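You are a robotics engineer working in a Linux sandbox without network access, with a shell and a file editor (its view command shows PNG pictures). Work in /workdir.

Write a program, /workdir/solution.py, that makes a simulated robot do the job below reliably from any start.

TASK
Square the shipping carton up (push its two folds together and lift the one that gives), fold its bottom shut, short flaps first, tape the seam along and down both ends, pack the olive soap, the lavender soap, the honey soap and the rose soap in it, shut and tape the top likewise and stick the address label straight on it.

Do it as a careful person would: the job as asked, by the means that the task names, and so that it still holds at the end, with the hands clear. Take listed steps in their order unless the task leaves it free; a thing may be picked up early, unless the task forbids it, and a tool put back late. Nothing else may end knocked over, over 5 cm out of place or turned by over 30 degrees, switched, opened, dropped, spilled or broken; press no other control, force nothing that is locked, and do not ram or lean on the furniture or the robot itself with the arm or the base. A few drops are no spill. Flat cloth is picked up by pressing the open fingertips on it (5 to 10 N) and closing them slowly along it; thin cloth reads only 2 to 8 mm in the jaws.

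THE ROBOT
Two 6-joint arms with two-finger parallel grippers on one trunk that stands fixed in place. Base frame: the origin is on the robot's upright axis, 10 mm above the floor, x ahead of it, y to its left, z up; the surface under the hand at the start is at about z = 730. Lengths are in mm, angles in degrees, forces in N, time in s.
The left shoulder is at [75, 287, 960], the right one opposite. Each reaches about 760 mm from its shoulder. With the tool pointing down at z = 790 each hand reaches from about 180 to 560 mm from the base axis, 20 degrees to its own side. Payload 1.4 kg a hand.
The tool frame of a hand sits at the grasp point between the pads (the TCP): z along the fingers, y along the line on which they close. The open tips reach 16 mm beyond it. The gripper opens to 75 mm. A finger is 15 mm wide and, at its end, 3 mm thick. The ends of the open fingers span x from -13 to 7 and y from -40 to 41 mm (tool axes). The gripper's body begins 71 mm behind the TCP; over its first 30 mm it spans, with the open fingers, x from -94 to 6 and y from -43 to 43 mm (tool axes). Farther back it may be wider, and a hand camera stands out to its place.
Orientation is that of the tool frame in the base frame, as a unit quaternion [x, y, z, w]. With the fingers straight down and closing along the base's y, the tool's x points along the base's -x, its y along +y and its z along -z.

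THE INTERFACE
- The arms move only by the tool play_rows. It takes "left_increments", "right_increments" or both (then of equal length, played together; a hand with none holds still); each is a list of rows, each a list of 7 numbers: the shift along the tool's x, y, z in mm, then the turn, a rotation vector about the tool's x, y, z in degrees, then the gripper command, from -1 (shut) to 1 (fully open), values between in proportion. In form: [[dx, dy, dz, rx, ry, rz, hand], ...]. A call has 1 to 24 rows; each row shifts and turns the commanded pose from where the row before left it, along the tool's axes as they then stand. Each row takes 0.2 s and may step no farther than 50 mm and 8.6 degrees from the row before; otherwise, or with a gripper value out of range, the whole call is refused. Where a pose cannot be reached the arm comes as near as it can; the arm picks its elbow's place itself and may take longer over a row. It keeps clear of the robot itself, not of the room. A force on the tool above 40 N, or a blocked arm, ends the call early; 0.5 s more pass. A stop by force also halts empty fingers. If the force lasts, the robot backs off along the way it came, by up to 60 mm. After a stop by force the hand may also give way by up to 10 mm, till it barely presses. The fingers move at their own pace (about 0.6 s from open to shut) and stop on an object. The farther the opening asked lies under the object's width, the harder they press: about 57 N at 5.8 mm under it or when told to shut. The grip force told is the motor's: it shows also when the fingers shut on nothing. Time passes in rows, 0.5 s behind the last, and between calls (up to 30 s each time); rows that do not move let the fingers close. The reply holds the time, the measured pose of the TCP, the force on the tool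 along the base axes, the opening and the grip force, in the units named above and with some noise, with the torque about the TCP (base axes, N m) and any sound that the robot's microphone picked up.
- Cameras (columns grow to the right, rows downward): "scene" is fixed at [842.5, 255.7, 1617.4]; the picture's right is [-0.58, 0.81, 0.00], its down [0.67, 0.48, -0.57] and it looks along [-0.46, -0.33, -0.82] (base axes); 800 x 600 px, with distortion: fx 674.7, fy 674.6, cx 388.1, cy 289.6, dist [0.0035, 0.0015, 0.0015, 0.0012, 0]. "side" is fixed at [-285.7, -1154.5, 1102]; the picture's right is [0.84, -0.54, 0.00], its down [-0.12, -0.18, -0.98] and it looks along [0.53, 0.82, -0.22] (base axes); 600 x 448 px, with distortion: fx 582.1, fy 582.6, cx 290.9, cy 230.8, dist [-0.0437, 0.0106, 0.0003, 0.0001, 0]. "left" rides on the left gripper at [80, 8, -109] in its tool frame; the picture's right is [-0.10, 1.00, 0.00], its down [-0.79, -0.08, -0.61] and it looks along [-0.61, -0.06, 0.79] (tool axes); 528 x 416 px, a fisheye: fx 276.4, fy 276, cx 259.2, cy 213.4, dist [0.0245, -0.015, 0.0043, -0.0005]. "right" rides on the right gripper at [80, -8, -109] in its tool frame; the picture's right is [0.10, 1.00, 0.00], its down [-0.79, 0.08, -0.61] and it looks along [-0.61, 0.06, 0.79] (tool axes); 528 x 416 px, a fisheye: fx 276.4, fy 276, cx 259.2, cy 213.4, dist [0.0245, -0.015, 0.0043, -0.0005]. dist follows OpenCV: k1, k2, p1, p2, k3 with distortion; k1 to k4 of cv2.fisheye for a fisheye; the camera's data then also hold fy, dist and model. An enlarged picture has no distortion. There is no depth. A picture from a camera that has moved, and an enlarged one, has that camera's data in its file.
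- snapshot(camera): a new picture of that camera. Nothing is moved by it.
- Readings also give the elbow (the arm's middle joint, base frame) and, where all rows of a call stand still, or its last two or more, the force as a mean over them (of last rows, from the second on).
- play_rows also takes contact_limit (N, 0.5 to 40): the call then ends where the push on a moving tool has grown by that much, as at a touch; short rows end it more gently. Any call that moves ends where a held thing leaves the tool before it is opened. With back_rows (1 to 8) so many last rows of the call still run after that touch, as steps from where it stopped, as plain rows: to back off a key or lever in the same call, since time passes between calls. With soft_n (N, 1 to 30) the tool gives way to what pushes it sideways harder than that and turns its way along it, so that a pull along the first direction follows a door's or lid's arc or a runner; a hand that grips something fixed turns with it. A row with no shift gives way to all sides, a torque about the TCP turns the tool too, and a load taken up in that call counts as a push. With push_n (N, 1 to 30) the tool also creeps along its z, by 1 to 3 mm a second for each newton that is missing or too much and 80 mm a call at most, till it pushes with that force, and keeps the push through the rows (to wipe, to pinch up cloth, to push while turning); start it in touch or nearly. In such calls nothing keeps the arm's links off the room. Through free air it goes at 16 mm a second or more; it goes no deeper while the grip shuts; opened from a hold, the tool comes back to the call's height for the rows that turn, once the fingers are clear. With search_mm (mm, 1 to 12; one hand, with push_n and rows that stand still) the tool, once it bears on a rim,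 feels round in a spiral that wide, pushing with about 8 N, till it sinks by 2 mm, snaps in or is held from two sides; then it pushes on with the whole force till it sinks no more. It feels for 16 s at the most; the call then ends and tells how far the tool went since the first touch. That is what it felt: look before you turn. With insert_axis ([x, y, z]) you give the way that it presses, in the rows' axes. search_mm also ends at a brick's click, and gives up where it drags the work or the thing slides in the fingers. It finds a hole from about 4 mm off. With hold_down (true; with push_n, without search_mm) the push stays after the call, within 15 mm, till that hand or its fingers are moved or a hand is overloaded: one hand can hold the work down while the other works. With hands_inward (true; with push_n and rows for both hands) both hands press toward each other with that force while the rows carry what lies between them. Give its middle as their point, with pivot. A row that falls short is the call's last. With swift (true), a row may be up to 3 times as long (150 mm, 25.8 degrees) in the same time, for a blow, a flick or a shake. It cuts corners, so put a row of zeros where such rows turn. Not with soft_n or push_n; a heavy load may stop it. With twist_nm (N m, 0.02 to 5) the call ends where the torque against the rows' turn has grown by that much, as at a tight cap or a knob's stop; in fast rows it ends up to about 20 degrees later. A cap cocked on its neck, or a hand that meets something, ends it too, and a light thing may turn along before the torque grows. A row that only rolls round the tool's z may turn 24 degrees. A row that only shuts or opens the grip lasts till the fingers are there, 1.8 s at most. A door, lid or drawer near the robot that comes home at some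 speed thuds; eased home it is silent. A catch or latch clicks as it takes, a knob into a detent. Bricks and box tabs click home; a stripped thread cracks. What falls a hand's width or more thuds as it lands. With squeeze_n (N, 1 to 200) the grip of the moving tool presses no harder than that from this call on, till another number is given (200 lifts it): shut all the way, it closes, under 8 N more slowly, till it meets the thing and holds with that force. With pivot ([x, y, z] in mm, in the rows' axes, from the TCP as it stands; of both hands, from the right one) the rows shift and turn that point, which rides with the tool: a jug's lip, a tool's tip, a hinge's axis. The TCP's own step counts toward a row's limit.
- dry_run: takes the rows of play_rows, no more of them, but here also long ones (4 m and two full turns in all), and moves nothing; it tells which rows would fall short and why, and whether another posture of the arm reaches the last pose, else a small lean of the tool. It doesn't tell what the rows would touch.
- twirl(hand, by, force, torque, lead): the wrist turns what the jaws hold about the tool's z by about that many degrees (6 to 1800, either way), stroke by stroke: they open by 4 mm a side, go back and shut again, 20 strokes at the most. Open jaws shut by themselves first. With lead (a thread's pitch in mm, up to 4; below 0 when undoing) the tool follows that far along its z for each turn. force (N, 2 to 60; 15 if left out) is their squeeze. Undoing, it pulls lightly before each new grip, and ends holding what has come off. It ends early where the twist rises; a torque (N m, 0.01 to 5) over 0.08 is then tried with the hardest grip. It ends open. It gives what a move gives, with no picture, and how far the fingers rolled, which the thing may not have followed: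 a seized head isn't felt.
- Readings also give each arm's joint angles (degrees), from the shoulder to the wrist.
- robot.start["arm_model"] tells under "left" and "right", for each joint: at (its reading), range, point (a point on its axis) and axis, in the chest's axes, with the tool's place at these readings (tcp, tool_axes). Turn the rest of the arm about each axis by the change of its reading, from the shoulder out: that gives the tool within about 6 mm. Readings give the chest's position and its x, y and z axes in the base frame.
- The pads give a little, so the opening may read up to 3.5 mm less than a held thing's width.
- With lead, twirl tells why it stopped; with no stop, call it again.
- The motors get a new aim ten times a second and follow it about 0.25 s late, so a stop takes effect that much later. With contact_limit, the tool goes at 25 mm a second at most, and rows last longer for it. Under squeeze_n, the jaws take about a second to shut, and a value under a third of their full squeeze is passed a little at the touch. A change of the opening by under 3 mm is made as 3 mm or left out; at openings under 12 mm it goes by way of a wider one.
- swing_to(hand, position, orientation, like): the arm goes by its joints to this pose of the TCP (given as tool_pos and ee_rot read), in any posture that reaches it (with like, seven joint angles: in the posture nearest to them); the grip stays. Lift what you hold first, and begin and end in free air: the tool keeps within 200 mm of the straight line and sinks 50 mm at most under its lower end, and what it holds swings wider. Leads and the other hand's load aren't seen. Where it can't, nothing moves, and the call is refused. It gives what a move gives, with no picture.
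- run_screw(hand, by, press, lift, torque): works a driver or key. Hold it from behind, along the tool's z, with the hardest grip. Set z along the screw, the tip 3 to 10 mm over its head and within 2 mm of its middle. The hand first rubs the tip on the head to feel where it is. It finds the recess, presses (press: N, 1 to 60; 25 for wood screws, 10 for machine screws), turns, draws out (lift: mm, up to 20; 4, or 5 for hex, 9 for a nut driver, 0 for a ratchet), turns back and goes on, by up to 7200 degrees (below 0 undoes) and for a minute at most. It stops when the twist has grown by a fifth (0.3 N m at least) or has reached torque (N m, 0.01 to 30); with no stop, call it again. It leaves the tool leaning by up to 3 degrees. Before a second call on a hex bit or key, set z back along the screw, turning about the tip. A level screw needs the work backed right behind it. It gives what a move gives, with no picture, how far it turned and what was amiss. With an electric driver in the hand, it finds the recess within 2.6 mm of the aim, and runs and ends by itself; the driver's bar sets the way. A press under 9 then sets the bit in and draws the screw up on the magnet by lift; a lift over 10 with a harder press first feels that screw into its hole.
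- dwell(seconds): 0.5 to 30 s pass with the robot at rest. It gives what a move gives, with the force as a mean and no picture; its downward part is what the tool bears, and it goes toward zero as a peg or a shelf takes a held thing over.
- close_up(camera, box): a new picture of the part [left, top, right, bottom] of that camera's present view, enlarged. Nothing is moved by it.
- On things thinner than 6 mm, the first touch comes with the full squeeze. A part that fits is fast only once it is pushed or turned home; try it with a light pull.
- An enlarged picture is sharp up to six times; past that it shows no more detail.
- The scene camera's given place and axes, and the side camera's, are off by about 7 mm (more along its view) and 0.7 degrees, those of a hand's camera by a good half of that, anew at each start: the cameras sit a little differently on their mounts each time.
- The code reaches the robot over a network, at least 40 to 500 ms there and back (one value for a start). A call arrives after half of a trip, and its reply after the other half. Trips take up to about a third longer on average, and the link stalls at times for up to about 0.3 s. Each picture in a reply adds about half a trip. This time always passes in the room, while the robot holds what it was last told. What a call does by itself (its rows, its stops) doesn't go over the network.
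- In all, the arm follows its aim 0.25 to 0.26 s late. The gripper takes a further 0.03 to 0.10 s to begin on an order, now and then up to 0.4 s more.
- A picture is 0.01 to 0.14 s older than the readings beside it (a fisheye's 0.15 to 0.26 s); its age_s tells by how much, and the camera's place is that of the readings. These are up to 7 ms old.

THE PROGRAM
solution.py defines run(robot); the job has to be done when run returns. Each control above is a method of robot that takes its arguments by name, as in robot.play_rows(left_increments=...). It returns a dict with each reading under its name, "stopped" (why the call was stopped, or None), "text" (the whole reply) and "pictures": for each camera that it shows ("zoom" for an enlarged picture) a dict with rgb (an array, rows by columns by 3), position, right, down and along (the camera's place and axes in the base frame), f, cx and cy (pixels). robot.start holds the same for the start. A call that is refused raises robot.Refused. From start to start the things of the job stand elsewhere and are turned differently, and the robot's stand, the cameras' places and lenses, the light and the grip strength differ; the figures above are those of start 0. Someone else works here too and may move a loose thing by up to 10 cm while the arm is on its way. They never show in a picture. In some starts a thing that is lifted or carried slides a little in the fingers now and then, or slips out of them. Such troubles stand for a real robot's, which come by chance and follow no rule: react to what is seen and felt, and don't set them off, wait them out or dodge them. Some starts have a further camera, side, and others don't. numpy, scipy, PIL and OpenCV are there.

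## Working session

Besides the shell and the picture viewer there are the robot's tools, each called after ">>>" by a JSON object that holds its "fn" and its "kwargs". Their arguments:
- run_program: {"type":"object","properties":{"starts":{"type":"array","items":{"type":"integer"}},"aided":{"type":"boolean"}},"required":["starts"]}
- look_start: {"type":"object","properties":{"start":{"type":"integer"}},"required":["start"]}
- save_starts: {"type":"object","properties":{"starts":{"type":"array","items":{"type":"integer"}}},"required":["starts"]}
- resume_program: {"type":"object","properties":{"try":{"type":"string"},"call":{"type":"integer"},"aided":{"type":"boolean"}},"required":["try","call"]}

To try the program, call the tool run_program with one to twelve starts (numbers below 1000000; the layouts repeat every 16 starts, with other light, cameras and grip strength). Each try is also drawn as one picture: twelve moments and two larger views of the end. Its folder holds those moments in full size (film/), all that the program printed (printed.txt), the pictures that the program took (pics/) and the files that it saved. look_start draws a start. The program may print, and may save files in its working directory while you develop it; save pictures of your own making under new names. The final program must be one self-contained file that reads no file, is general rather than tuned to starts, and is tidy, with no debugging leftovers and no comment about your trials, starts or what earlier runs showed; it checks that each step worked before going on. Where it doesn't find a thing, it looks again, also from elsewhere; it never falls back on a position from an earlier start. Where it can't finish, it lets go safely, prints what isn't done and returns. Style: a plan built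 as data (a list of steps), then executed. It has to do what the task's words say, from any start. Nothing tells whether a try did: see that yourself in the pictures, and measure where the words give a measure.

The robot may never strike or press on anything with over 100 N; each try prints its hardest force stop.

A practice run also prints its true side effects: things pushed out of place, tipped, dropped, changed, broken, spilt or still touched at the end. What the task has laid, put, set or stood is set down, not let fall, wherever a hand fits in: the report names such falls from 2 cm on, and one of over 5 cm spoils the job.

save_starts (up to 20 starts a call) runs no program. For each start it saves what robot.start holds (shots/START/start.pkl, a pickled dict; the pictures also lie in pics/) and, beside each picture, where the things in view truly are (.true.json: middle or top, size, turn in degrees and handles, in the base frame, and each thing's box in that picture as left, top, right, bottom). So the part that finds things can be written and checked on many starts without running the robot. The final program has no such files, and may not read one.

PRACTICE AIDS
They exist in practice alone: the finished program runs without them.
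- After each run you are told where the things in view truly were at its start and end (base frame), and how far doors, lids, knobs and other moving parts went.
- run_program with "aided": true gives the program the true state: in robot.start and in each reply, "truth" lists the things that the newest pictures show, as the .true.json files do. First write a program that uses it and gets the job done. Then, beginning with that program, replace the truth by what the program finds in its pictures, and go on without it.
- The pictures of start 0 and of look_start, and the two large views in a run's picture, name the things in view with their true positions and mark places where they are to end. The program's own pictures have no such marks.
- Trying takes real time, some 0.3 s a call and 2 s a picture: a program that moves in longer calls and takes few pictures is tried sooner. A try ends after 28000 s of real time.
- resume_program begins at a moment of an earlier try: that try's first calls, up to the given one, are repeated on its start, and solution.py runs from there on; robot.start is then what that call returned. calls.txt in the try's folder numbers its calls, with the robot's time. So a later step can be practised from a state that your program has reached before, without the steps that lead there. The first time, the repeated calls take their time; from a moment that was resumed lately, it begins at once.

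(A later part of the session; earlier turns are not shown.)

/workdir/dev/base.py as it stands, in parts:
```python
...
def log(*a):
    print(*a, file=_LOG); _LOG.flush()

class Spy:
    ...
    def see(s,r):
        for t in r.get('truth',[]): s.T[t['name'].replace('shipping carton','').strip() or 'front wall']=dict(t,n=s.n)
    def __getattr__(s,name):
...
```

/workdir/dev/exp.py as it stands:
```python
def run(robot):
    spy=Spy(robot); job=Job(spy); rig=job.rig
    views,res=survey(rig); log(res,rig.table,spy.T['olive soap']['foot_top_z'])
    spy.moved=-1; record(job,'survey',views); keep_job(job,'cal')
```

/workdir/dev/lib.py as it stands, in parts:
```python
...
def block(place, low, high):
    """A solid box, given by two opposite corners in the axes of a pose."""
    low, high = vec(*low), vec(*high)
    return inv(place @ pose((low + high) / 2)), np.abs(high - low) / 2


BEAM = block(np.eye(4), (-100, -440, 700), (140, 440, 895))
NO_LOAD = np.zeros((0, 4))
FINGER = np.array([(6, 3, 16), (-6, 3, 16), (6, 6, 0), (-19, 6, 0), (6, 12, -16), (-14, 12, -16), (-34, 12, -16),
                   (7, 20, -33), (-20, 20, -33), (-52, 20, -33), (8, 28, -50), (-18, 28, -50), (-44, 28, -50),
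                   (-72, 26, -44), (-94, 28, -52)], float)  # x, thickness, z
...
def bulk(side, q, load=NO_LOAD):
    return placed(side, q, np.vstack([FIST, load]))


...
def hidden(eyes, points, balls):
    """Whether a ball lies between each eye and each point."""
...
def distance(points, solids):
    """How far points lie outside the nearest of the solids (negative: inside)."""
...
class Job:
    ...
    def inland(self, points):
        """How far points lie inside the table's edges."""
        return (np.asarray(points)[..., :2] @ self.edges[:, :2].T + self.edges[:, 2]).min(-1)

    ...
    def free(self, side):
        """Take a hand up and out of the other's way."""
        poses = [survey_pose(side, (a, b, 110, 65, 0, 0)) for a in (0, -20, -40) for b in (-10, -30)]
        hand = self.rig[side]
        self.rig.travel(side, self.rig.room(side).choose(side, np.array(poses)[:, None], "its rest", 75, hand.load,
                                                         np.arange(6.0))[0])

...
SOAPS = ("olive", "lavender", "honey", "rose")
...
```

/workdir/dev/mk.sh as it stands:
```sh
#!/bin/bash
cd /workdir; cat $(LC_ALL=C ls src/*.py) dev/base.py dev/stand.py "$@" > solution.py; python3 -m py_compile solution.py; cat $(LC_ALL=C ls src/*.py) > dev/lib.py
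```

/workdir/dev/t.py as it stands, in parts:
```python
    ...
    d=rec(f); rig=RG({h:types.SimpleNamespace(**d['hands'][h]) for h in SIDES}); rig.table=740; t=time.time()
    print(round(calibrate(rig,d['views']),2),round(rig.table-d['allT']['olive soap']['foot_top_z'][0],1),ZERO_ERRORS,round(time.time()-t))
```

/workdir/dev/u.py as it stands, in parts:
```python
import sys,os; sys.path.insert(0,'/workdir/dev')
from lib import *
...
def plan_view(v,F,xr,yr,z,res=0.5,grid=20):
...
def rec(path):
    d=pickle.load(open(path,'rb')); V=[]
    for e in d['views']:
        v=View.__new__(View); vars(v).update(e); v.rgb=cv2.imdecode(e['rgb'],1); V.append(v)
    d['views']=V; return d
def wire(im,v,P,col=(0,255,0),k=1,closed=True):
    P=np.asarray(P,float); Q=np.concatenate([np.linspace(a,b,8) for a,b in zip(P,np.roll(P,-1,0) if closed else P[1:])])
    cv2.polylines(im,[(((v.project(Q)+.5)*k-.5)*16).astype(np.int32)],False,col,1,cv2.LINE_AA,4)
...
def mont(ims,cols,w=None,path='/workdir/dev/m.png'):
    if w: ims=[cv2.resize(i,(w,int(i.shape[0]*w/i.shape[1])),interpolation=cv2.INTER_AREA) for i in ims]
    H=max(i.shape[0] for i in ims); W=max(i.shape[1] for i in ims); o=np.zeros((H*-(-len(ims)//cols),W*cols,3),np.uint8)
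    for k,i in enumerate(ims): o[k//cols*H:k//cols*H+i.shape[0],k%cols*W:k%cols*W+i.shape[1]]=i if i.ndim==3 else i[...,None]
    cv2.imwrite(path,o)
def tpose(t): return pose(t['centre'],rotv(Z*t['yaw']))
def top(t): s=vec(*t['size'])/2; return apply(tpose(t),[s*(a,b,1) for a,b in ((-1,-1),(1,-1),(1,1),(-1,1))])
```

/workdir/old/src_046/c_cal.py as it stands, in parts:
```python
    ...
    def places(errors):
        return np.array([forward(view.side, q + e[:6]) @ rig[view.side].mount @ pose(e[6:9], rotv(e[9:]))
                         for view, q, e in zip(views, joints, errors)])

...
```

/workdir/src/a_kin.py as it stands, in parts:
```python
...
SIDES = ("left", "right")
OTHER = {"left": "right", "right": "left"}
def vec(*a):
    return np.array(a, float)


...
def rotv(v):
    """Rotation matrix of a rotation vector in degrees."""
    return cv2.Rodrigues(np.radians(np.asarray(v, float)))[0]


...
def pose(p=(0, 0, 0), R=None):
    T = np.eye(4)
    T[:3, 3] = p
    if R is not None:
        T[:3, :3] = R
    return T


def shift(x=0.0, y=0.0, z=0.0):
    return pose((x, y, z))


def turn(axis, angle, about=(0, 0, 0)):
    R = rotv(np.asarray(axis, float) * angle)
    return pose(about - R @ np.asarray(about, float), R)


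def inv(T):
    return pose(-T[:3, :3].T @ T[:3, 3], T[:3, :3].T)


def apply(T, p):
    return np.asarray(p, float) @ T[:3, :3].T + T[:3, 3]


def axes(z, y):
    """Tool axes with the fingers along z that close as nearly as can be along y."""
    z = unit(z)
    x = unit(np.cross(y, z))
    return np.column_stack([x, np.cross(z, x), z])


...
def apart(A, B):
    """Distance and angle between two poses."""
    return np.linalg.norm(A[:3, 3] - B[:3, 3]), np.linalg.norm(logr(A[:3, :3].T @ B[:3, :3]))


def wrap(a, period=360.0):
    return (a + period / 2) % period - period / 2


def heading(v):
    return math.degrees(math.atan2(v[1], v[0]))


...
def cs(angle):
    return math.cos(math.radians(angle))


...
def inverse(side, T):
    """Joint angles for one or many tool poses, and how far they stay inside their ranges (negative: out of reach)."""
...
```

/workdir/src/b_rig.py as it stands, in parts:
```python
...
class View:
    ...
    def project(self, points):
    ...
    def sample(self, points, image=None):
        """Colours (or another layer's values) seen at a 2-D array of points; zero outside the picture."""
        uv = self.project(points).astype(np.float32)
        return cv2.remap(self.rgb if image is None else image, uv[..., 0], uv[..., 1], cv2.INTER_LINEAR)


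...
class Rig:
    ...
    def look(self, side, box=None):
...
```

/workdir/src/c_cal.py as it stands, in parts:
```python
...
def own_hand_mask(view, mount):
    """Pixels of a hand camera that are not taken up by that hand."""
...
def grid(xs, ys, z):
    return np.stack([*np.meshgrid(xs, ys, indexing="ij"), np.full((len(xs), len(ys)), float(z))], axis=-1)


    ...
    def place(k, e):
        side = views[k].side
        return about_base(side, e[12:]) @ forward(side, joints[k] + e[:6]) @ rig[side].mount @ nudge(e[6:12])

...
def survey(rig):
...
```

```bash
cd /workdir && for d in runs/047_*; do echo $d $(cut -c1-200 $d/log.txt); done
```

```text
runs/047_start17 0.21183504566053454 733.0479148017548 [732.0, 765.0] KEPT cal at call 59
runs/047_start19 0.2118878164946137 750.0451673323425 [749.0, 782.0] KEPT cal at call 59
runs/047_start20 0.17431856044718225 742.871975291642 [741.0, 774.0] KEPT cal at call 59
runs/047_start21 0.15639535335438887 733.772525980221 [734.0, 767.0] KEPT cal at call 59
runs/047_start22 0.17186224510470777 736.347431842898 [735.0, 768.0] KEPT cal at call 59
runs/047_start24 0.17110700637389795 731.9769344134224 [732.0, 765.0] KEPT cal at call 59
runs/047_start28 0.1346454351541229 738.9133183682615 [738.0, 771.0] KEPT cal at call 59
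```

```bash
cd /workdir && cat > dev/t2.py <<'E'
import sys,warnings; sys.path.insert(0,'/workdir/dev'); warnings.simplefilter('ignore')
from u import *
ims=[]
for f in sorted(glob.glob('/workdir/runs/04[67]_*/rec*survey.pkl'))[1:]:
    d=rec(f); T=d['allT']; dz=d['table']-T['olive soap']['foot_top_z'][0]
    P={n:apply(tpose(T[n+' soap']),[(29,0,16),(-29,0,16)]) for n in SOAPS}; C=tpose(T['front wall'])
    P['card']=apply(C,[(-40,20,8),(150,-80,8)]); P['table']=apply(C,[(100,150,0),(285,0,0)]); g=[t for n,t in T.items() if 'gun' in n][0]; print(g['name'],end='; '); G=pose(g['handles'][0],rotv(Z*g['yaw'])); P['red']=apply(G,[(0,0,14),(114,45,27)]); P['roll']=apply(G,[(114,68,24)])
    for h in SIDES:
        im=np.full((230,250,3),40,np.uint8); cv2.line(im,(60,0),(60,300),(90,90,90)); cv2.line(im,(0,70),(300,70),(90,90,90)); lum={'card':[],'table':[]}
        for v in d['views']:
            if v.side!=h: continue
            k=own_hand_mask(v,d['hands'][h]['mount']); b=cv2.blur(v.rgb,(3,3))
            for n,p in P.items():
                p=(p+dz*Z)[None]
                for c,o,q in zip(v.sample(p,b)[0],v.sample(p,k)[0],p[0]):
                    if o==255 and np.linalg.norm(q-v.place[:3,3])<600:
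                        l=np.log(c+4.); cv2.circle(im,(int(60+150*(l[0]-l[1])),int(70-150*(l[2]-l[1]))),2,[int(a) for a in c[::-1]*(2 if n=='table' else 1.)],-1)
                        if n in lum: lum[n].append(c[1])
        cv2.putText(im,f.split('/')[3][9:]+h[0]+' '+' '.join(str(np.percentile(x,(10,90)).astype(int)) for x in lum.values()),(5,222),0,.4,(255,255,255)); ims.append(im)
mont(ims,6)
E
python3 dev/t2.py
```

```text
red tape gun; Traceback (most recent call last):
  File "/workdir/dev/t2.py", line 19, in <module>
    cv2.putText(im,f.split('/')[3][9:]+h[0]+' '+' '.join(str(np.percentile(x,(10,90)).astype(int)) for x in lum.values()),(5,222),0,.4,(255,255,255)); ims.append(im)
                                                ~~~~~~~~^^^^^^^^^^^^^^^^^^^^^^^^^^^^^^^^^^^^^^^^^^^^^^^^^^^^^^^^^^^^^^^^^
  File "/workdir/dev/t2.py", line 19, in <genexpr>
    cv2.putText(im,f.split('/')[3][9:]+h[0]+' '+' '.join(str(np.percentile(x,(10,90)).astype(int)) for x in lum.values()),(5,222),0,.4,(255,255,255)); ims.append(im)
                                                             ~~~~~~~~~~~~~^^^^^^^^^^^
    return _quantile_unchecked(
        a, q, axis, out, overwrite_input, method, keepdims, weights)
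    return _ureduce(a,
                    func=_quantile_ureduce_func,
    ...<5 lines>...
                    overwrite_input=overwrite_input,
                    method=method)
    r = func(a, **kwargs)
    result = _quantile(arr,
                       quantiles=q,
    ...<2 lines>...
                       out=out,
                       weights=wgt)
    slices_having_nans = np.isnan(arr[-1, ...])
                                  ~~~^^^^^^^^^
IndexError: index -1 is out of bounds for axis 0 with size 0
```

View /workdir/dev/m.png

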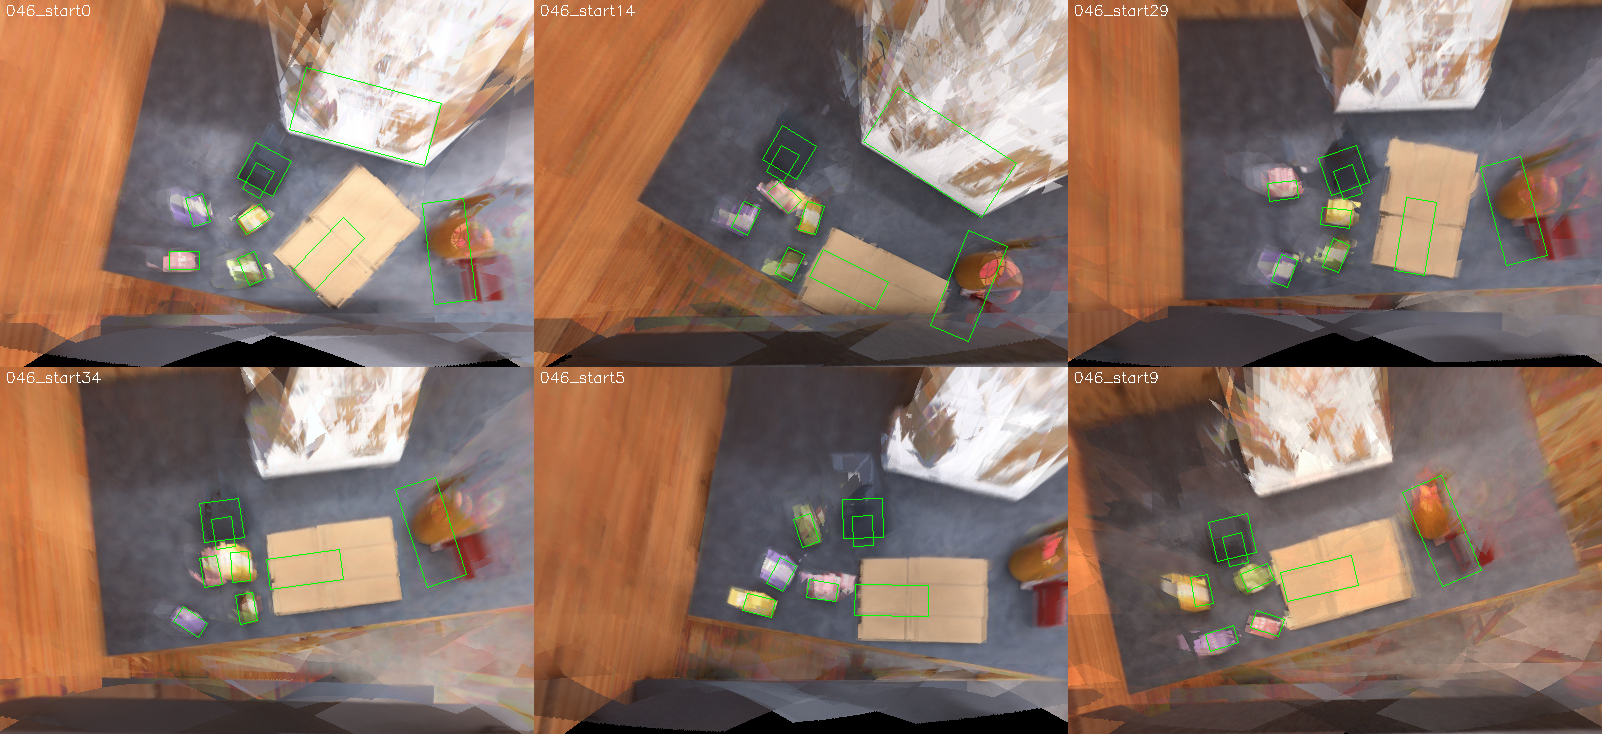

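```bash
cd /workdir && sed -i "s/np.percentile(x,(10,90))/np.percentile(x+[0]*(not x),(10,90))/; s/g=\[t for n,t in T.items() if 'gun' in n\]\[0\]/g=([t for n,t in T.items() if 'gun' in n] or [dict(name='none',handles=[[0,0,-900]],yaw=0)])[0]/" dev/t2.py && rm dev/m.png && python3 dev/t2.py 2>&1 | tail -3
```

```text
red tape gun; red tape gun; red tape gun; none; red tape gun; red tape gun; red tape gun; red tape gun; red tape gun; red tape gun; red tape gun; red tape gun; 
```

View /workdir/dev/m.png

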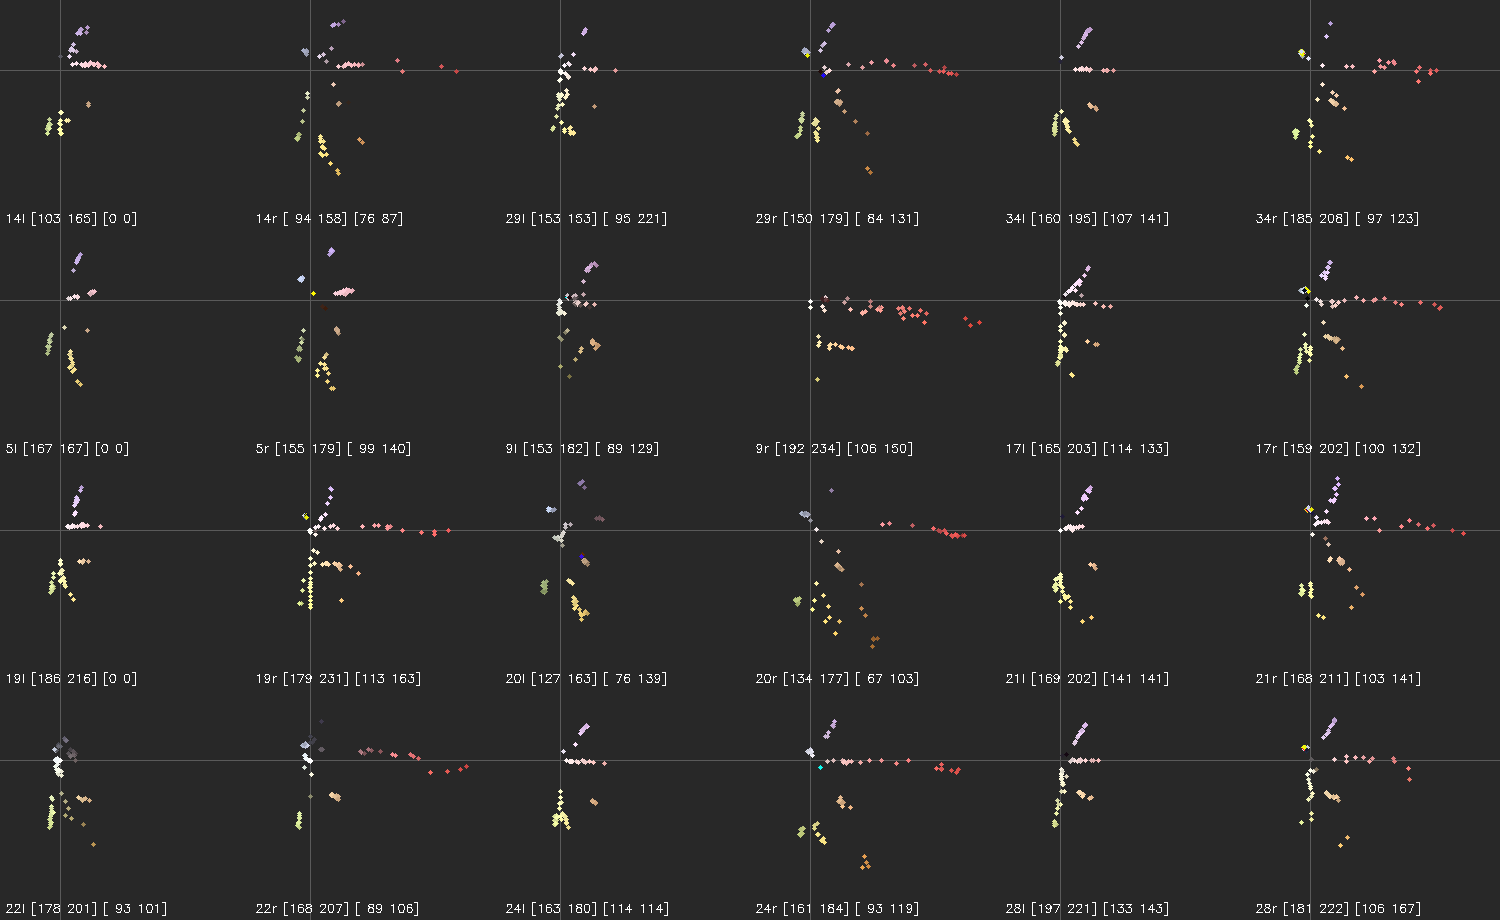

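```bash
cd /workdir && cat > dev/t.py <<'E'
import sys; sys.path.insert(0,'/workdir/dev')
from u import *
d=rec(glob.glob('/workdir/runs/047_start22/rec*survey.pkl')[0]); V=d['views']
mont([V[k].rgb[...,::-1] for k in (0,4,8,10,14,18,22,26,1,3,7,11,15,19,23,27)],4,400)
E
python3 dev/t.py
```

```text
(no output)
```

View /workdir/dev/m.png

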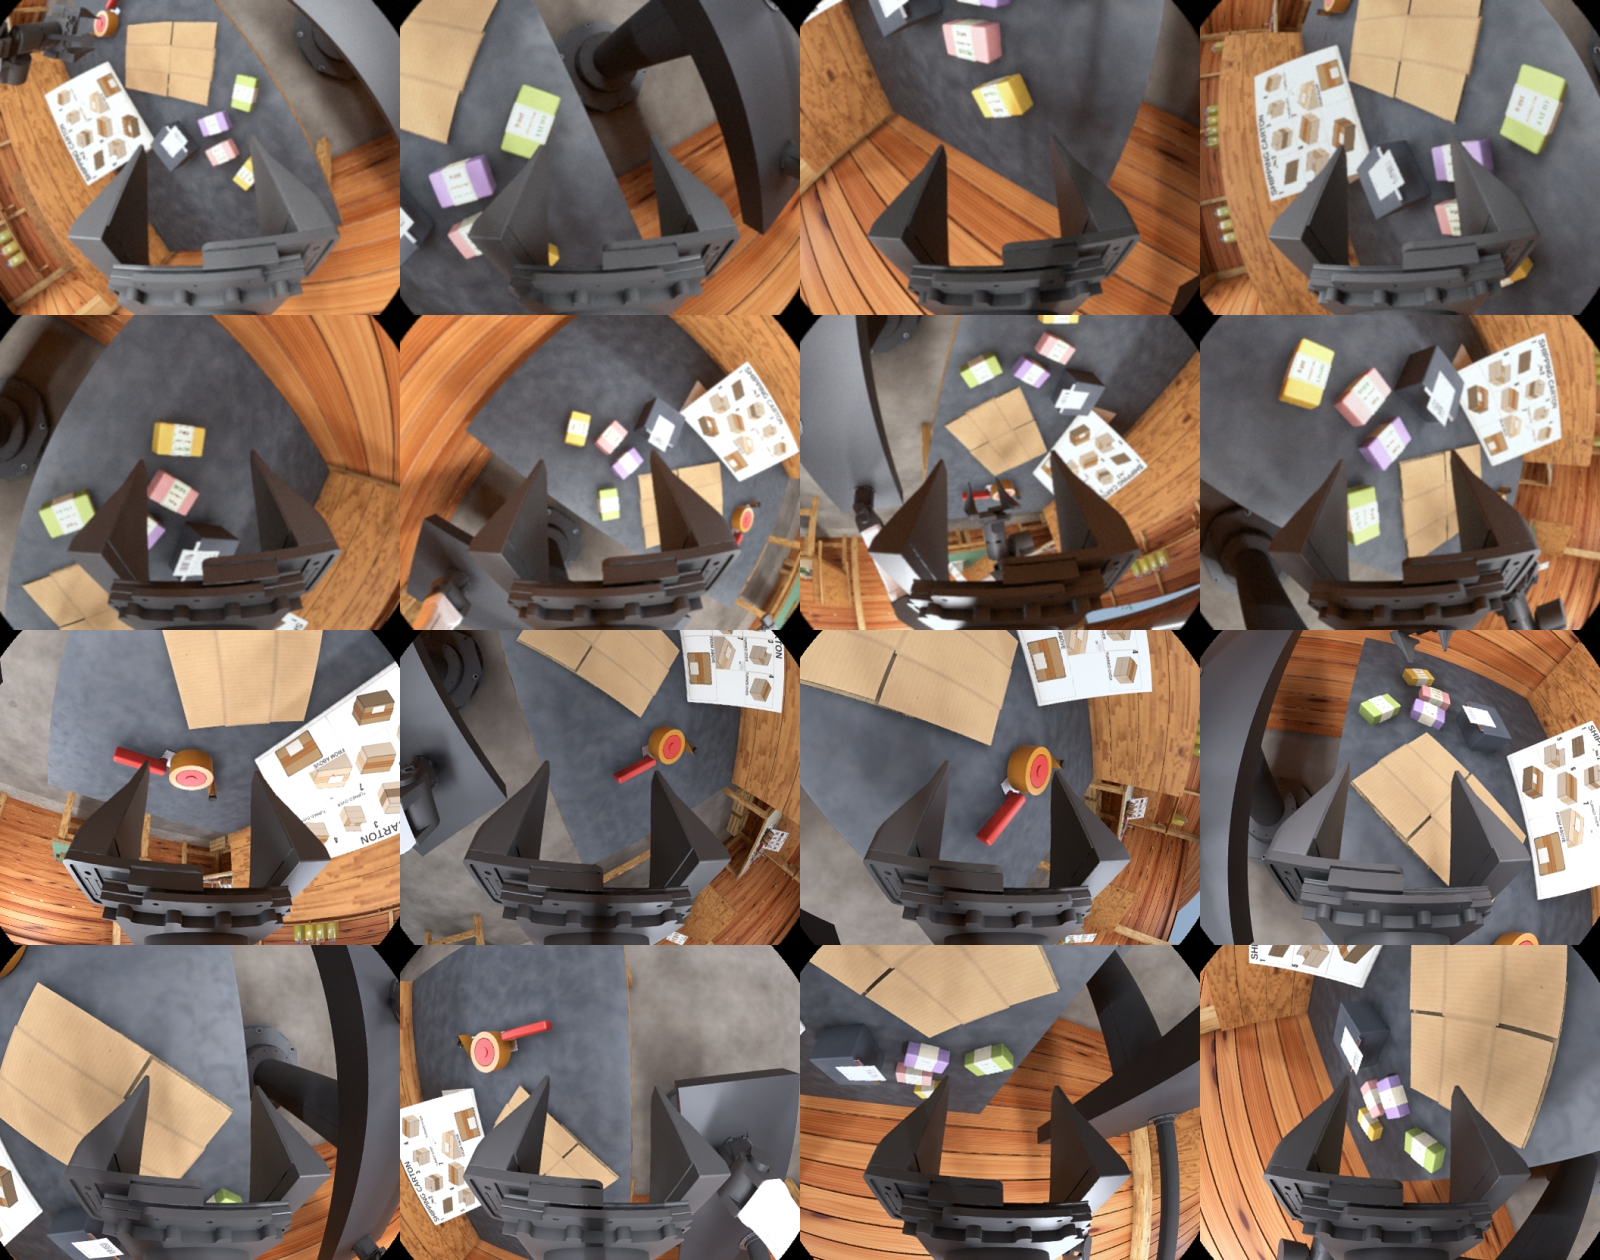

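```bash
cd /workdir && cat > src/d_see.py <<'E'


# ---------------------------------------------------------------- seeing

CUBE = np.array(list(product((-1, 1), repeat=3)), float)


def step(value, low, high):
    return np.clip((value - low) / (high - low), 0, 1)


def corners(solid):
    return apply(inv(solid[0]), CUBE * solid[1])


def moved(solids, place):
    return [(inside @ inv(place), half) for inside, half in solids]


def entry(eye, rays, solids):
    """After how many of their lengths rays first meet one of the solids."""
    first = np.full(rays.shape[:-1], np.inf)
    for inside, half in solids:
        start, along = apply(inside, eye), 1 / (rays @ inside[:3, :3].T + 1e-12)
        near, far = (-start * along - half * np.abs(along)).max(-1), (-start * along + half * np.abs(along)).min(-1)
        first = np.where((near < far) & (far > 0), np.minimum(first, near), first)
    return first


def tints(view):
    """Redness, yellowness and brightness (against the bare table's) of each pixel."""
    light = np.log(cv2.GaussianBlur(view.rgb.astype(np.float32), (0, 0), 0.6) + 10)
    red, yellow, bright = light[..., 0] - light[..., 1], light[..., 1] - light[..., 2], light[..., 1]
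    table = bright[(view.clear > 0.9) & (red + yellow < -0.03)]
    return red, yellow, bright - (np.percentile(table, 60) if table.size > 500 else 4.8)


def card_look(red, yellow, bright):
    return 2 * step(red + yellow, 0.05, 0.3) * step(yellow, 0.02, 0.12) * step(red, -0.04, 0.02) - 1


def soap_look(red, yellow, bright):
    return 2 * np.maximum.reduce([step(red, 0.03, 0.12), step(yellow, 0.02, 0.2), step(bright, 0.3, 0.6)]) - 1


def paper_look(red, yellow, bright):
    return (2 * step(bright, 0.1, 0.5) - 1) * step(np.maximum(red, yellow), 0.14, 0.07)


def red_look(red, yellow, bright):
    own = step(red - np.abs(yellow), 0.1, 0.35)
    return own - (1 - own) * step(yellow, 0.25, 0.1)


def roll_look(red, yellow, bright):
    return 2 * np.maximum(step(red + yellow, 0.1, 0.45), step(bright, 0.4, 0.7)) - 1


def table_look(red, yellow, bright):
    return 2 * step(red + yellow, 0.08, -0.06) - 1


def note_robot(view, mount):
    """Mark the pixels that the robot itself does not fill."""
    size = view.rgb.shape[1::-1]
    eye, tool = view.place[:3, 3], view.place @ inv(mount)
    view.sparse_rays = view.rays(grid(np.arange(1.5, size[0], 4), np.arange(1.5, size[1], 4), 0)[..., :2].swapaxes(0, 1))
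    joints, _, load = view.arms[OTHER[view.side]]
    centres, radii = bulk(OTHER[view.side], joints, load)
    clear = ~hidden(eye, eye + 2000 * view.sparse_rays.reshape(-1, 3), (centres, radii + 12))
    clear = clear.reshape(view.sparse_rays.shape[:2]) & np.isinf(entry(eye, view.sparse_rays, [BEAM]))
    clear &= np.isinf(entry(eye, view.sparse_rays, [block(tool, (-100, -92, -220), (14, 92, -61))]))
    clear &= view.sparse_rays @ view.place[:3, 2] > cs(60)
    view.clear = cv2.resize(clear.astype(np.float32), size)
    half = view.arms[view.side][1] / 2
    for s in (-1, 1):
        finger = [(x, s * (half + y), z) for x, thickness, z in (*FINGER, (8, 38, -64)) for y in (0, thickness)]
        outline = cv2.convexHull(view.project(apply(tool, finger)).astype(np.int32))
        cv2.polylines(cv2.fillConvexPoly(view.clear, outline, 0), [outline], True, 0, int(view.focal[0] / 40))


def evidence(view, look, others=(), middle=None, inland=None):
    """For each pixel: 1 where a thing shows, -1 where it surely is not, 0 where something else may hide it."""
    layer = (look(*tints(view)) * view.clear).astype(np.float32)
    eye, rays = view.place[:3, 3], view.sparse_rays
    met = entry(eye, rays, [(inside, half + 3) for inside, half in others])
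    seen = np.isinf(met) if middle is None else met > np.linalg.norm(middle - eye)
    plain = np.isinf(met) if inland is None else np.isinf(met) & inland(eye, rays)
    seen, plain = (cv2.resize(mask.astype(np.float32), layer.shape[::-1]) for mask in (seen, plain))
    return seen * np.minimum(layer, layer * (0.3 + 0.7 * plain))


def from_above(views, layers, points):
    """The evidence of several views at a grid of points, the nearer and steeper ones counting more."""
    total, weights = 0, 0.03
    for view, layer in zip(views, layers):
        away = points - view.place[:3, 3]
        weight = 300 * np.abs(away[..., 2]) / (away**2).sum(-1)
        total, weights = total + weight * view.sample(points, layer), weights + weight * view.sample(points, view.clear)
    return (total / weights).astype(np.float32)


def search(views, shapes, heights, table, area=((100, 1000), (-800, 650)), yaws=range(0, 360, 10), cell=5.0):
    """The pose on the table at which cuts through a thing take in most evidence; shapes pairs layers with solids."""
    xs, ys = (np.arange(*span, cell) for span in area)
    reach = int(max(np.linalg.norm(corners(solid)[:, :2], axis=1).max() for _, own in shapes for solid in own) / cell) + 1
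    offsets = cell * np.arange(-reach, reach + 1)
    scores = np.zeros((len(yaws), len(xs), len(ys)))
    for (layers, solids), height in product(shapes, heights):
        seen = from_above(views, layers, grid(xs, ys, table + height))
        for k, yaw in enumerate(yaws):
            cut = step(distance(grid(offsets, offsets, height) @ rotv(Z * yaw), solids), cell / 2, -cell / 2)
            scores[k] += cv2.filter2D(seen, -1, cut, borderType=cv2.BORDER_CONSTANT)
    k, i, j = np.unravel_index(scores.argmax(), scores.shape)
    return pose((xs[i], ys[j], table), rotv(Z * yaws[k]))


class Window:
    """A view's evidence round one point, without the lens's distortion."""

    def __init__(self, view, layer, middle, radius):
        self.eye = view.place[:3, 3]
        far = np.linalg.norm(middle - self.eye)
        self.axes = axes(middle - self.eye, view.place[:3, 1])
        wide = min(radius / far, 1.2)
        self.half = int(np.clip(1.5 * view.focal[0] * wide, 30, 170))
        self.focal = self.half / wide
        offsets = np.arange(-self.half, self.half + 1)
        self.layer = view.sample(self.eye + grid(offsets, offsets, self.focal).swapaxes(0, 1) @ self.axes.T, layer)
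        self.weight = (276 / self.focal)**2

    def cover(self, parts):
        """The evidence inside the outline of some convex parts, each given by its corners."""
        mask = np.zeros(self.layer.shape, np.uint8)
        for part in parts:
            p = (part - self.eye) @ self.axes
            uv = 16 * (self.half + self.focal * p[:, :2] / np.maximum(p[:, 2:], 10))
            cv2.fillConvexPoly(mask, cv2.convexHull(uv.astype(np.int32)), 1, shift=4)
        return self.layer[mask.view(bool)]


def climb(score, start, steps, rounds=6):
    """The best values near a start, found in ever finer steps."""
    best, most = vec(*start), score(vec(*start))
    single = np.eye(len(best))
    tries = [s * d for d in single for s in (1, -1)]
    tries += [s * single[i] + t * single[j] for i in range(min(len(best), 4)) for j in range(i) for s in (1, -1) for t in (1, -1)]
    for size in 0.5 ** np.arange(rounds):
        for _ in range(15):
            before = most
            for way in tries:
                values = best + size * way * steps
                if (got := score(values)) > most:
                    best, most = values, got
            if most == before:
                break
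    return best


def fit(views, layers, shape, start, steps, margin=50):
    """Bring a thing's outline onto the evidence. shape gives, for some values, the convex parts that go with each
    set of layers. Tells the values and the shares of the outline that speak for and against them."""
    points = np.vstack([part for parts in shape(vec(*start)) for part in parts])
    middle = (points.min(0) + points.max(0)) / 2
    radius = np.linalg.norm(points - middle, axis=1).max() + margin
    windows = [[Window(view, layer, middle, radius) for view, layer in zip(views, own)] for own in layers]

    def covers(values):
        return [[w.weight * w.cover(parts) for w in own] for own, parts in zip(windows, shape(values))]

    telling = np.argsort([-np.abs(cover).sum() for cover in covers(vec(*start))[0]])[:6]
    windows = [[own[k] for k in telling] for own in windows]
    values = climb(lambda v: sum(cover.sum() for own in covers(v) for cover in own), start, steps)
    inside = np.concatenate([[0]] + [w.cover(parts) for own, parts in zip(windows, shape(values)) for w in own])
    return values, np.mean(inside > 0.1), np.mean(inside < -0.5)


def slid(place, values):
    return place @ pose((*values[:2], 0), rotv(Z * values[2]))


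def settle(views, shapes, place):
    """The pose near a given one at which a rigid thing fits best, and the shares for and against it."""
    parts = [np.array([corners(solid) for solid in solids]) for _, solids in shapes]
    values, shown, amiss = fit(views, [layers for layers, _ in shapes],
                               lambda v: [apply(slid(place, v), own) for own in parts], (0, 0, 0), (6, 6, 4))
    return slid(place, values), shown, amiss


def table_corner(views, table, things):
    """The table's near left corner: x runs inland from its front edge, y outward over its left edge."""
    layers = [evidence(view, table_look, things) for view in views]
    cell, best = 5.0, (-np.inf, None)
    xs, ys = np.arange(-100, 900, cell), np.arange(-700, 1000, cell)
    seen = from_above(views, layers, grid(xs, ys, table))
    for yaw in np.arange(-40, 40, 0.5):
        points = grid(xs, ys, table) @ rotv(Z * yaw).T
        at = ((points[..., :2] - (xs[0], ys[0])) / cell).astype(np.float32)
        turned = cv2.remap(seen, at[..., 1], at[..., 0], cv2.INTER_LINEAR)
        band = np.r_[-np.ones(8), 0, np.ones(8)]
        front = cv2.filter2D(turned, -1, band[:, None]).cumsum(1)
        left = cv2.filter2D(turned, -1, -band[None])[::-1].cumsum(0)[::-1]
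        if (front + left).max() > best[0]:
            best = ((front + left).max(), pose(points.reshape(-1, 3)[(front + left).argmax()], rotv(Z * yaw)))
    return best[1]
E
dev/mk.sh dev/exp.py; python3 - <<'E'
import sys; sys.path.insert(0,'/workdir/dev')
from u import *
d=rec(glob.glob('/workdir/runs/047_start22/rec*survey.pkl')[0])
for n,t in d['allT'].items():
    if 'flap' not in n and 'wall' not in n: print(n,t['size'],t['yaw'],t['centre'],t.get('handles'))
E
```

```text
olive soap [88.0, 53.0, 33.0] 35.0 [400.0, 18.0, 751.0] NoneTraceback (most recent call last):
  File "<stdin>", line 5, in <module>
KeyError: 'centre'
```

```bash
cd /workdir && cat > dev/t.py <<'E'
import sys; sys.path.insert(0,'/workdir/dev')
from u import *
d=rec(glob.glob('/workdir/runs/047_start22/rec*survey.pkl')[0])
for n,t in d['allT'].items():
    if 'flap' not in n and 'wall' not in n and 'centre' in t: print(n,t['size'],t['yaw'],t['centre'],t.get('handles'))
ims=[]
for r in (0,34,9):
    m=rec(glob.glob(f'/workdir/runs/046_start{r}/rec*more.pkl')[0]); L=tpose(m['allT']['address label']); L[2,3]+=m['table']-m['allT']['olive soap']['foot_top_z'][0]
    V=sorted(m['views'],key=lambda v:np.linalg.norm(v.place[:3,3]-L[:3,3])+np.linalg.norm(v.project(L[:3,3])-(260,130)))
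    ims+=[plan_view(v,L,(-90,90),(-80,120),0,0.5,20) for v in V[:1]]
    u,w=V[0].project(L[:3,3]).astype(int); ims.append(cv2.resize(V[0].rgb[max(0,w-80):w+90,max(0,u-85):u+85,::-1],(400,400),interpolation=cv2.INTER_CUBIC))
mont(ims[:4],4)
E
python3 dev/t.py
```

```text
olive soap [88.0, 53.0, 33.0] 35.0 [400.0, 18.0, 751.0] None
lavender soap [88.0, 53.0, 33.0] -22.0 [531.0, 23.0, 751.0] None
honey soap [88.0, 53.0, 33.0] -164.0 [545.0, 197.0, 751.0] None
rose soap [88.0, 53.0, 33.0] -12.0 [573.0, 100.0, 751.0] None
address label [60.0, 90.0, 0.0] -88.0 [650.0, -14.0, 810.0] None
label feeder [120.0, 118.0, 75.0] -88.0 [688.0, -13.0, 772.0] None
red tape gun [307.0, 125.0, 58.0] -4.0 [561.0, -589.0, 764.0] [[466.0, -600.0, 764.0]]
```

View /workdir/dev/m.png

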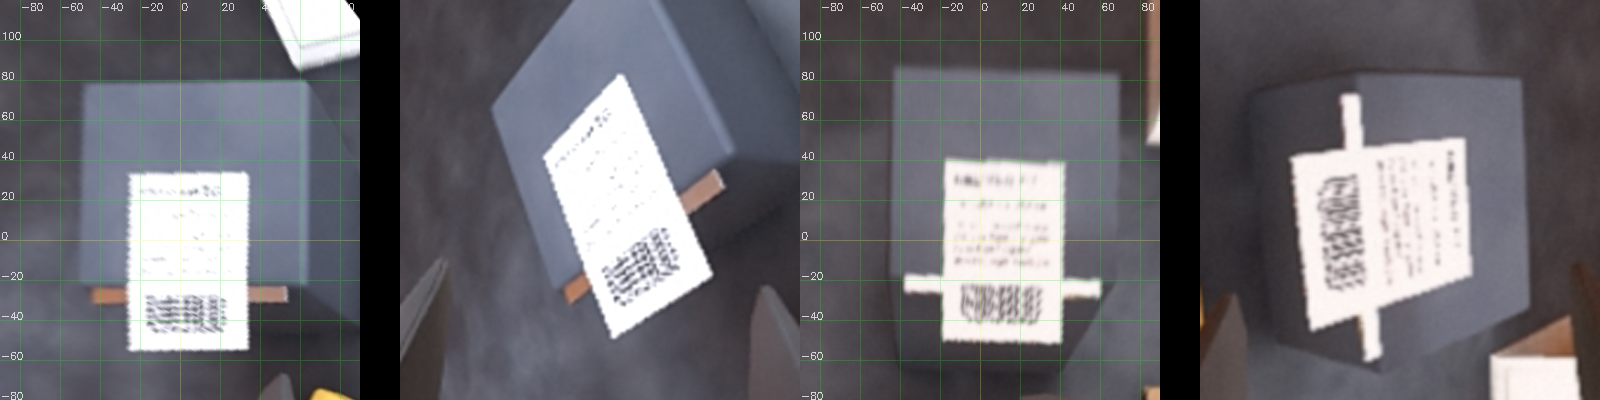

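```bash
cd /workdir && cat > src/dd_things.py <<'E'


# ---------------------------------------------------------------- the things on the table
# Each has a frame on the table's top.

HERE = np.eye(4)


def drum(middle, radius, low, high):
    return [block(pose((*middle, 0), rotv(Z * a)), (-radius, -0.26 * radius, low), (radius, 0.26 * radius, high))
            for a in range(0, 180, 30)]


# The flat carton: the origin lies under the middle of its lower long wall, x points to the fold that gives.
FLAT = [block(HERE, (-111, -121, 0), (261, 121, 10))]
# The tape gun: the origin lies under its handle, x points to the roller.
GUN_RED = [block(HERE, (-74, -11.5, 13), (51, 11.5, 45))] + drum((114.5, 22.5), 36, 49, 55)
GUN_ROLL = drum((114.5, 22.5), 54, 5, 53)
GUN = [GUN_RED[0], block(HERE, (55, -34, 0), (170, 78, 55)), block(HERE, (170, -52, 0), (234, 10, 55))]
# The label: x runs along it toward the feeder's back; its first 24 mm hang free.
LABEL = [block(HERE, (-45, -30, 74.5), (45, 30, 75.5))]
FEEDER = LABEL + [block(HERE, (-14, -59, 0), (92, 59, 75)), block(HERE, (-22, -50, 70), (-14, 50, 75))]
LEAFLET = [block(turn(Z, way) @ shift(-96, 0, 0) @ turn(Y, 20), (0, -210, 0), (5, 210, 282)) for way in (0, 180)]
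SOAP = [block(HERE, (-44, -26.5, 0), (44, 26.5, 33))]
SOAP_HUES = {"olive": 100, "lavender": -58, "honey": 82, "rose": -3}
WALLS = [block(HERE, (-900, 0, -700), (1500, 400, 1500)), block(HERE, (840, -1500, -700), (1500, 0, 1500))]


class Kind:
    """How a rigid thing looks: pairs of a colour and the solids that have it, where to cut them, how they may be turned."""

    def __init__(self, solids, looks, heights, yaws):
        self.solids, self.looks, self.heights, self.yaws = solids, looks, heights, yaws


KINDS = {
    "leaflet": Kind(LEAFLET, [(paper_look, LEAFLET[:1])], (10, 70, 130, 190, 250), range(-60, 61, 4)),
    "carton": Kind(FLAT, [(card_look, FLAT)], (6,), range(-150, 30, 5)),
    "gun": Kind(GUN, [(red_look, GUN_RED), (roll_look, GUN_ROLL)], (35, 51), range(0, 360, 10)),
    "label": Kind(FEEDER, [(paper_look, LABEL)], (75,), range(-90, 90, 10)),
    **{name: Kind(SOAP, [(soap_look, SOAP)], (8, 28), range(-90, 90, 10)) for name in SOAP_HUES},
}


def soap_hue(views, soap):
    ends = apply(soap, grid((-38, -30, 30, 38), (-16, 0, 16), 26))
    colour = np.zeros(2)
    for view in views:
        sure = view.sample(ends, view.clear) * (view.place[2, 3] - soap[2, 3])**2 / apart(view.place, soap)[0]**3
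        colour += [(view.sample(ends, tint) * sure).sum() for tint in tints(view)[:2]]
    return heading(colour)


class Scene:
    """Where the things lie, as last seen."""

    def __init__(self, rig):
        self.rig, self.places, self.corner = rig, {}, None

    def __getitem__(self, name):
        return self.places[name]

    def note(self, name, place, solids=None):
        self.places[name] = place
        self.rig.things[name] = moved(solids or KINDS[name].solids, place)

    def forget(self, name):
        self.rig.things.pop(name, None)

    def inland(self, points):
        """How far points lie inside the table's edges."""
        p = apply(inv(self.corner), points)
        return np.minimum.reduce([p[..., 0], 840 - p[..., 0], -p[..., 1], 1290 + p[..., 1]])

    def on_table(self, eye, rays):
        return self.inland(eye + rays * (self.rig.table - eye[2]) / np.minimum(rays[..., 2:], -1e-3)) > 8

    def layers(self, name, views, look, middle=None):
        others = [solid for other, own in self.rig.things.items() if other not in (name, "walls") for solid in own]
        return [evidence(view, look, others, middle, self.on_table) for view in views]

    def find_table(self, views):
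        self.corner = table_corner(views, self.rig.table, [])
        self.note("walls", self.corner, WALLS)

    def find(self, name, views, near=None, reach=130):
        """A thing's pose, anywhere or near a pose, and the shares of its outline that speak for and against it."""
        kind, where = KINDS[name], {}
        middle = None if near is None else near[:3, 3] + kind.heights[0] * Z
        shapes = [(self.layers(name, views, look, middle), solids) for look, solids in kind.looks]
        if near is not None:
            where["area"] = np.add.outer(near[:2, 3], (-reach, reach))
        return settle(views, shapes, search(views, shapes, kind.heights, self.rig.table, yaws=kind.yaws, **where))
E
python3 - <<'E'
p='/workdir/src/d_see.py'; s=open(p).read()
s=s.replace("""    xs, ys = (np.arange(*span, cell) for span in area)
    reach = int(max(np.linalg.norm(corners(solid)[:, :2], axis=1).max() for _, own in shapes for solid in own) / cell) + 1
""","""    reach = int(max(np.linalg.norm(corners(solid)[:, :2], axis=1).max() for _, own in shapes for solid in own) / cell) + 1
    xs, ys = (np.arange(low - reach * cell, high + reach * cell, cell) for low, high in area)
""").replace("""    k, i, j = np.unravel_index(scores.argmax(), scores.shape)
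    return pose((xs[i], ys[j], table)""","""    scores = scores[:, reach:-reach, reach:-reach]
    k, i, j = np.unravel_index(scores.argmax(), scores.shape)
    return pose((xs[i + reach], ys[j + reach], table)""")
s=s.replace("look(*tints(view))","look(*view.tints)").replace("int(view.focal[0] / 40))\n","int(view.focal[0] / 40))\n    view.tints = tints(view)\n")
open(p,'w').write(s)
p='/workdir/src/dd_things.py'; s=open(p).read(); open(p,'w').write(s.replace("tints(view)[:2]","view.tints[:2]"))
E
cat >> dev/u.py <<'E'
import types,time,warnings; warnings.simplefilter('ignore')
def prep(d):
    V=d['views']
    for k,v in enumerate(V):
        if not hasattr(v,'arms'):
            v.arms={h:(d['hands'][h]['joints'],d['hands'][h]['width'],NO_LOAD) for h in SIDES}
            if d['kind']=='survey': v.arms={w.side:(inverse(w.side,w.read)[0],75,NO_LOAD) for w in V[k//2*2:k//2*2+2]}
        note_robot(v,d['hands'][v.side]['mount']@d['hands'][v.side]['mount_error'])
    return V
def truths(d,T=None):
    T=T or d['allT']; o={}
    for n,t in T.items():
        k={'front wall':'carton','red tape gun':'gun','address label':'label','carton leaflet':'leaflet'}.get(n,n.split()[0] if n.endswith('soap') and 'goal' not in n else None)
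        if k: o[k]=pose((*(t['handles'][0] if k=='gun' else t['centre'])[:2],d['table']),rotv(Z*(t['yaw']+90*(k in('label','leaflet')))))
    return o
def I(v): return ','.join(str(int(round(a))) for a in v)
def draw(im,v,solids,col=(0,255,0),k=1):
    for s in solids:
        c=corners(s)
        for f in ((0,1,3,2),(4,5,7,6),(0,1,5,4),(2,3,7,6)): wire(im,v,c[list(f)],col,k)
E
dev/mk.sh dev/exp.py; cat > dev/t3.py <<'E'
import sys; sys.path.insert(0,'/workdir/dev')
from u import *
from multiprocessing import Pool
cv2.setNumThreads(1)
def one(f):
    d=rec(f); t0=time.time(); V=prep(d); rig=types.SimpleNamespace(table=d['table'],things={}); S=Scene(rig); S.find_table(V); TT=truths(d); out=[f.split('/')[3][2:].replace('_start',':'),I(S.corner[:2,3]),round(heading(S.corner[:3,0]))]
    for n in KINDS:
        P,a,b=S.find(n,V); S.note(n,P); m=n; h=''
        if n in SOAP_HUES: m=min(SOAP_HUES,key=lambda k:apart(TT[k],P)[0]); h=f' h{soap_hue(V,P):.0f}'
        out.append(f"{m[:3]} "+(f"{I(P[:2,3]-TT[m][:2,3])},{wrap(heading(P[:3,0])-heading(TT[m][:3,0]),180):.0f}" if m in TT else '?')+f" {a*100:.0f}/{b*100:.0f}{h}|")
    G=grid(np.arange(1050,0,-3),np.arange(850,-850,-3),d['table']); L=[evidence(v,table_look) for v in V]; im=cv2.cvtColor((127+127*from_above(V,L,G)).astype(np.uint8),cv2.COLOR_GRAY2BGR)
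    for n,own in {**rig.things,'t':[block(S.corner,(0,0,0),(840,-1290,1))]}.items():
        for s in own: cv2.polylines(im,[cv2.convexHull((((1050,850)-corners(s)[:,:2])/3)[:,::-1].astype(np.int32))],True,(0,200,0))
    return ' '.join(map(str,out))+f' {time.time()-t0:.0f}s',im
with Pool(2) as p: R=p.map(one,sorted(glob.glob('/workdir/runs/04[67]_*/rec*survey.pkl')),1)
for r in R: print(r[0])
mont([r[1] for r in R][1:],4,380)
E
OMP_NUM_THREADS=1 OPENBLAS_NUM_THREADS=1 python3 dev/t3.py
```

```text
6:0 291,480 -12 lea -5,4,0 61/1| car -7,3,1 66/2| gun 13,3,4 68/4| lab -8,2,1 89/1| hon -7,3,1 95/2 h78| oli -7,0,-1 74/4 h95| ros -8,3,1 98/0 h3| lav 430,-102,36 99/0 h-10| 11s
6:14 502,486 -31 lea 1,4,2 53/1| car -6,-2,2 57/4| gun 19,-11,4 56/2| lab -7,8,-1 99/0| hon -5,6,2 98/1 h81| lav -7,7,-0 83/1 h-59| oli -6,4,1 73/3 h99| ros 408,5,13 93/0 h1| 12s
6:29 205,442 2 lea ? 63/1| car 2,-8,-1 85/2| gun 9,-5,1 78/1| lab 5,-11,-2 98/0| ros 9,-10,-1 91/0 h-2| hon 5,-9,0 96/1 h78| oli 5,-6,-2 72/2 h97| lav 9,-5,-2 84/1 h-58| 10s
6:34 235,467 7 lea ? 57/0| car -7,-10,-1 79/3| gun -4,-4,0 79/3| lab -3,-13,-1 96/0| oli -3,-8,-1 88/2 h97| ros -1,-11,-0 88/0 h-1| lav 2,-6,-1 98/1 h-54| ros 294,234,-62 99/0 h-11| 9s
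6:5 358,333 -10 lea ? 60/1| car -1,-9,-0 83/2| gun ? 75/2| lab -4,-9,0 98/0| oli -3,-9,-0 90/4 h102| ros -2,-7,0 97/1 h-11| hon -1,-6,1 77/1 h77| lav -1,-6,-1 95/2 h-66| 11s
6:9 908,956 -2 lea ? 32/3| car 595,639,-90 85/0| gun 504,708,51 41/0| lab -18,9,2 86/3| oli 426,-480,-48 100/0 h5| hon 448,69,60 94/0 h20| oli 588,-519,-58 90/0 h22| oli 431,120,1 79/0 h25| 11s
7:17 325,383 -5 lea ? 56/1| car 2,2,2 57/1| gun 24,5,2 82/2| lab 1,7,0 90/0| ros -2,8,3 100/0 h11| hon 0,8,2 95/0 h82| oli 1,5,-1 93/1 h93| lav 0,6,1 93/1 h-48| 13s
7:19 283,406 -6 lea ? 61/1| car -2,-3,0 54/1| gun 17,0,2 81/2| lab -2,2,1 85/0| ros -3,2,0 90/0 h-12| hon -2,3,-1 97/1 h86| oli -3,3,0 91/2 h97| lav -1,2,0 84/3 h-56| 13s
7:20 209,536 -2 lea -5,-28,-3 56/0| car -3,-12,-2 62/1| gun -8,-7,-1 87/1| lab 6,-18,-2 99/0| hon 3,-13,-3 92/0 h78| oli 4,-7,-3 88/1 h105| ros 12,-17,-4 86/0 h-8| lav 11,-4,-4 62/1 h-67| 13s
7:21 363,332 -10 lea ? 58/1| car 0,-10,-0 58/1| gun 15,-7,1 79/2| lab 1,-8,-0 97/0| lav 2,-5,-0 80/0 h-54| hon 2,-4,-1 96/0 h82| oli 1,-7,0 90/1 h95| ros 1,-6,-1 96/0 h-10| 12s
7:22 376,482 -8 lea ? 65/1| car -10,10,2 55/1| gun 12,12,2 93/2| lab -15,14,0 76/0| hon -19,12,1 99/0 h79| ros -16,14,0 98/0 h2| oli -15,10,1 91/1 h99| lav -15,13,2 83/2 h-60| 13s
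7:24 297,412 -7 lea ? 50/1| car 7,0,1 52/0| gun 28,4,2 88/1| lab 5,5,-0 97/0| hon 5,6,1 98/0 h83| ros 490,23,89 100/0 h-3| oli 6,4,-0 90/1 h95| ros 455,-78,57 95/0 h-4| 12s
7:28 377,499 -2 lea ? 56/1| car 7,9,1 61/1| gun 32,11,2 81/4| lab 6,12,2 80/0| ros -2,8,2 86/0 h-0| hon 4,10,2 80/0 h84| oli 2,10,1 97/1 h94| lav 3,8,1 95/1 h-54| 13s
```

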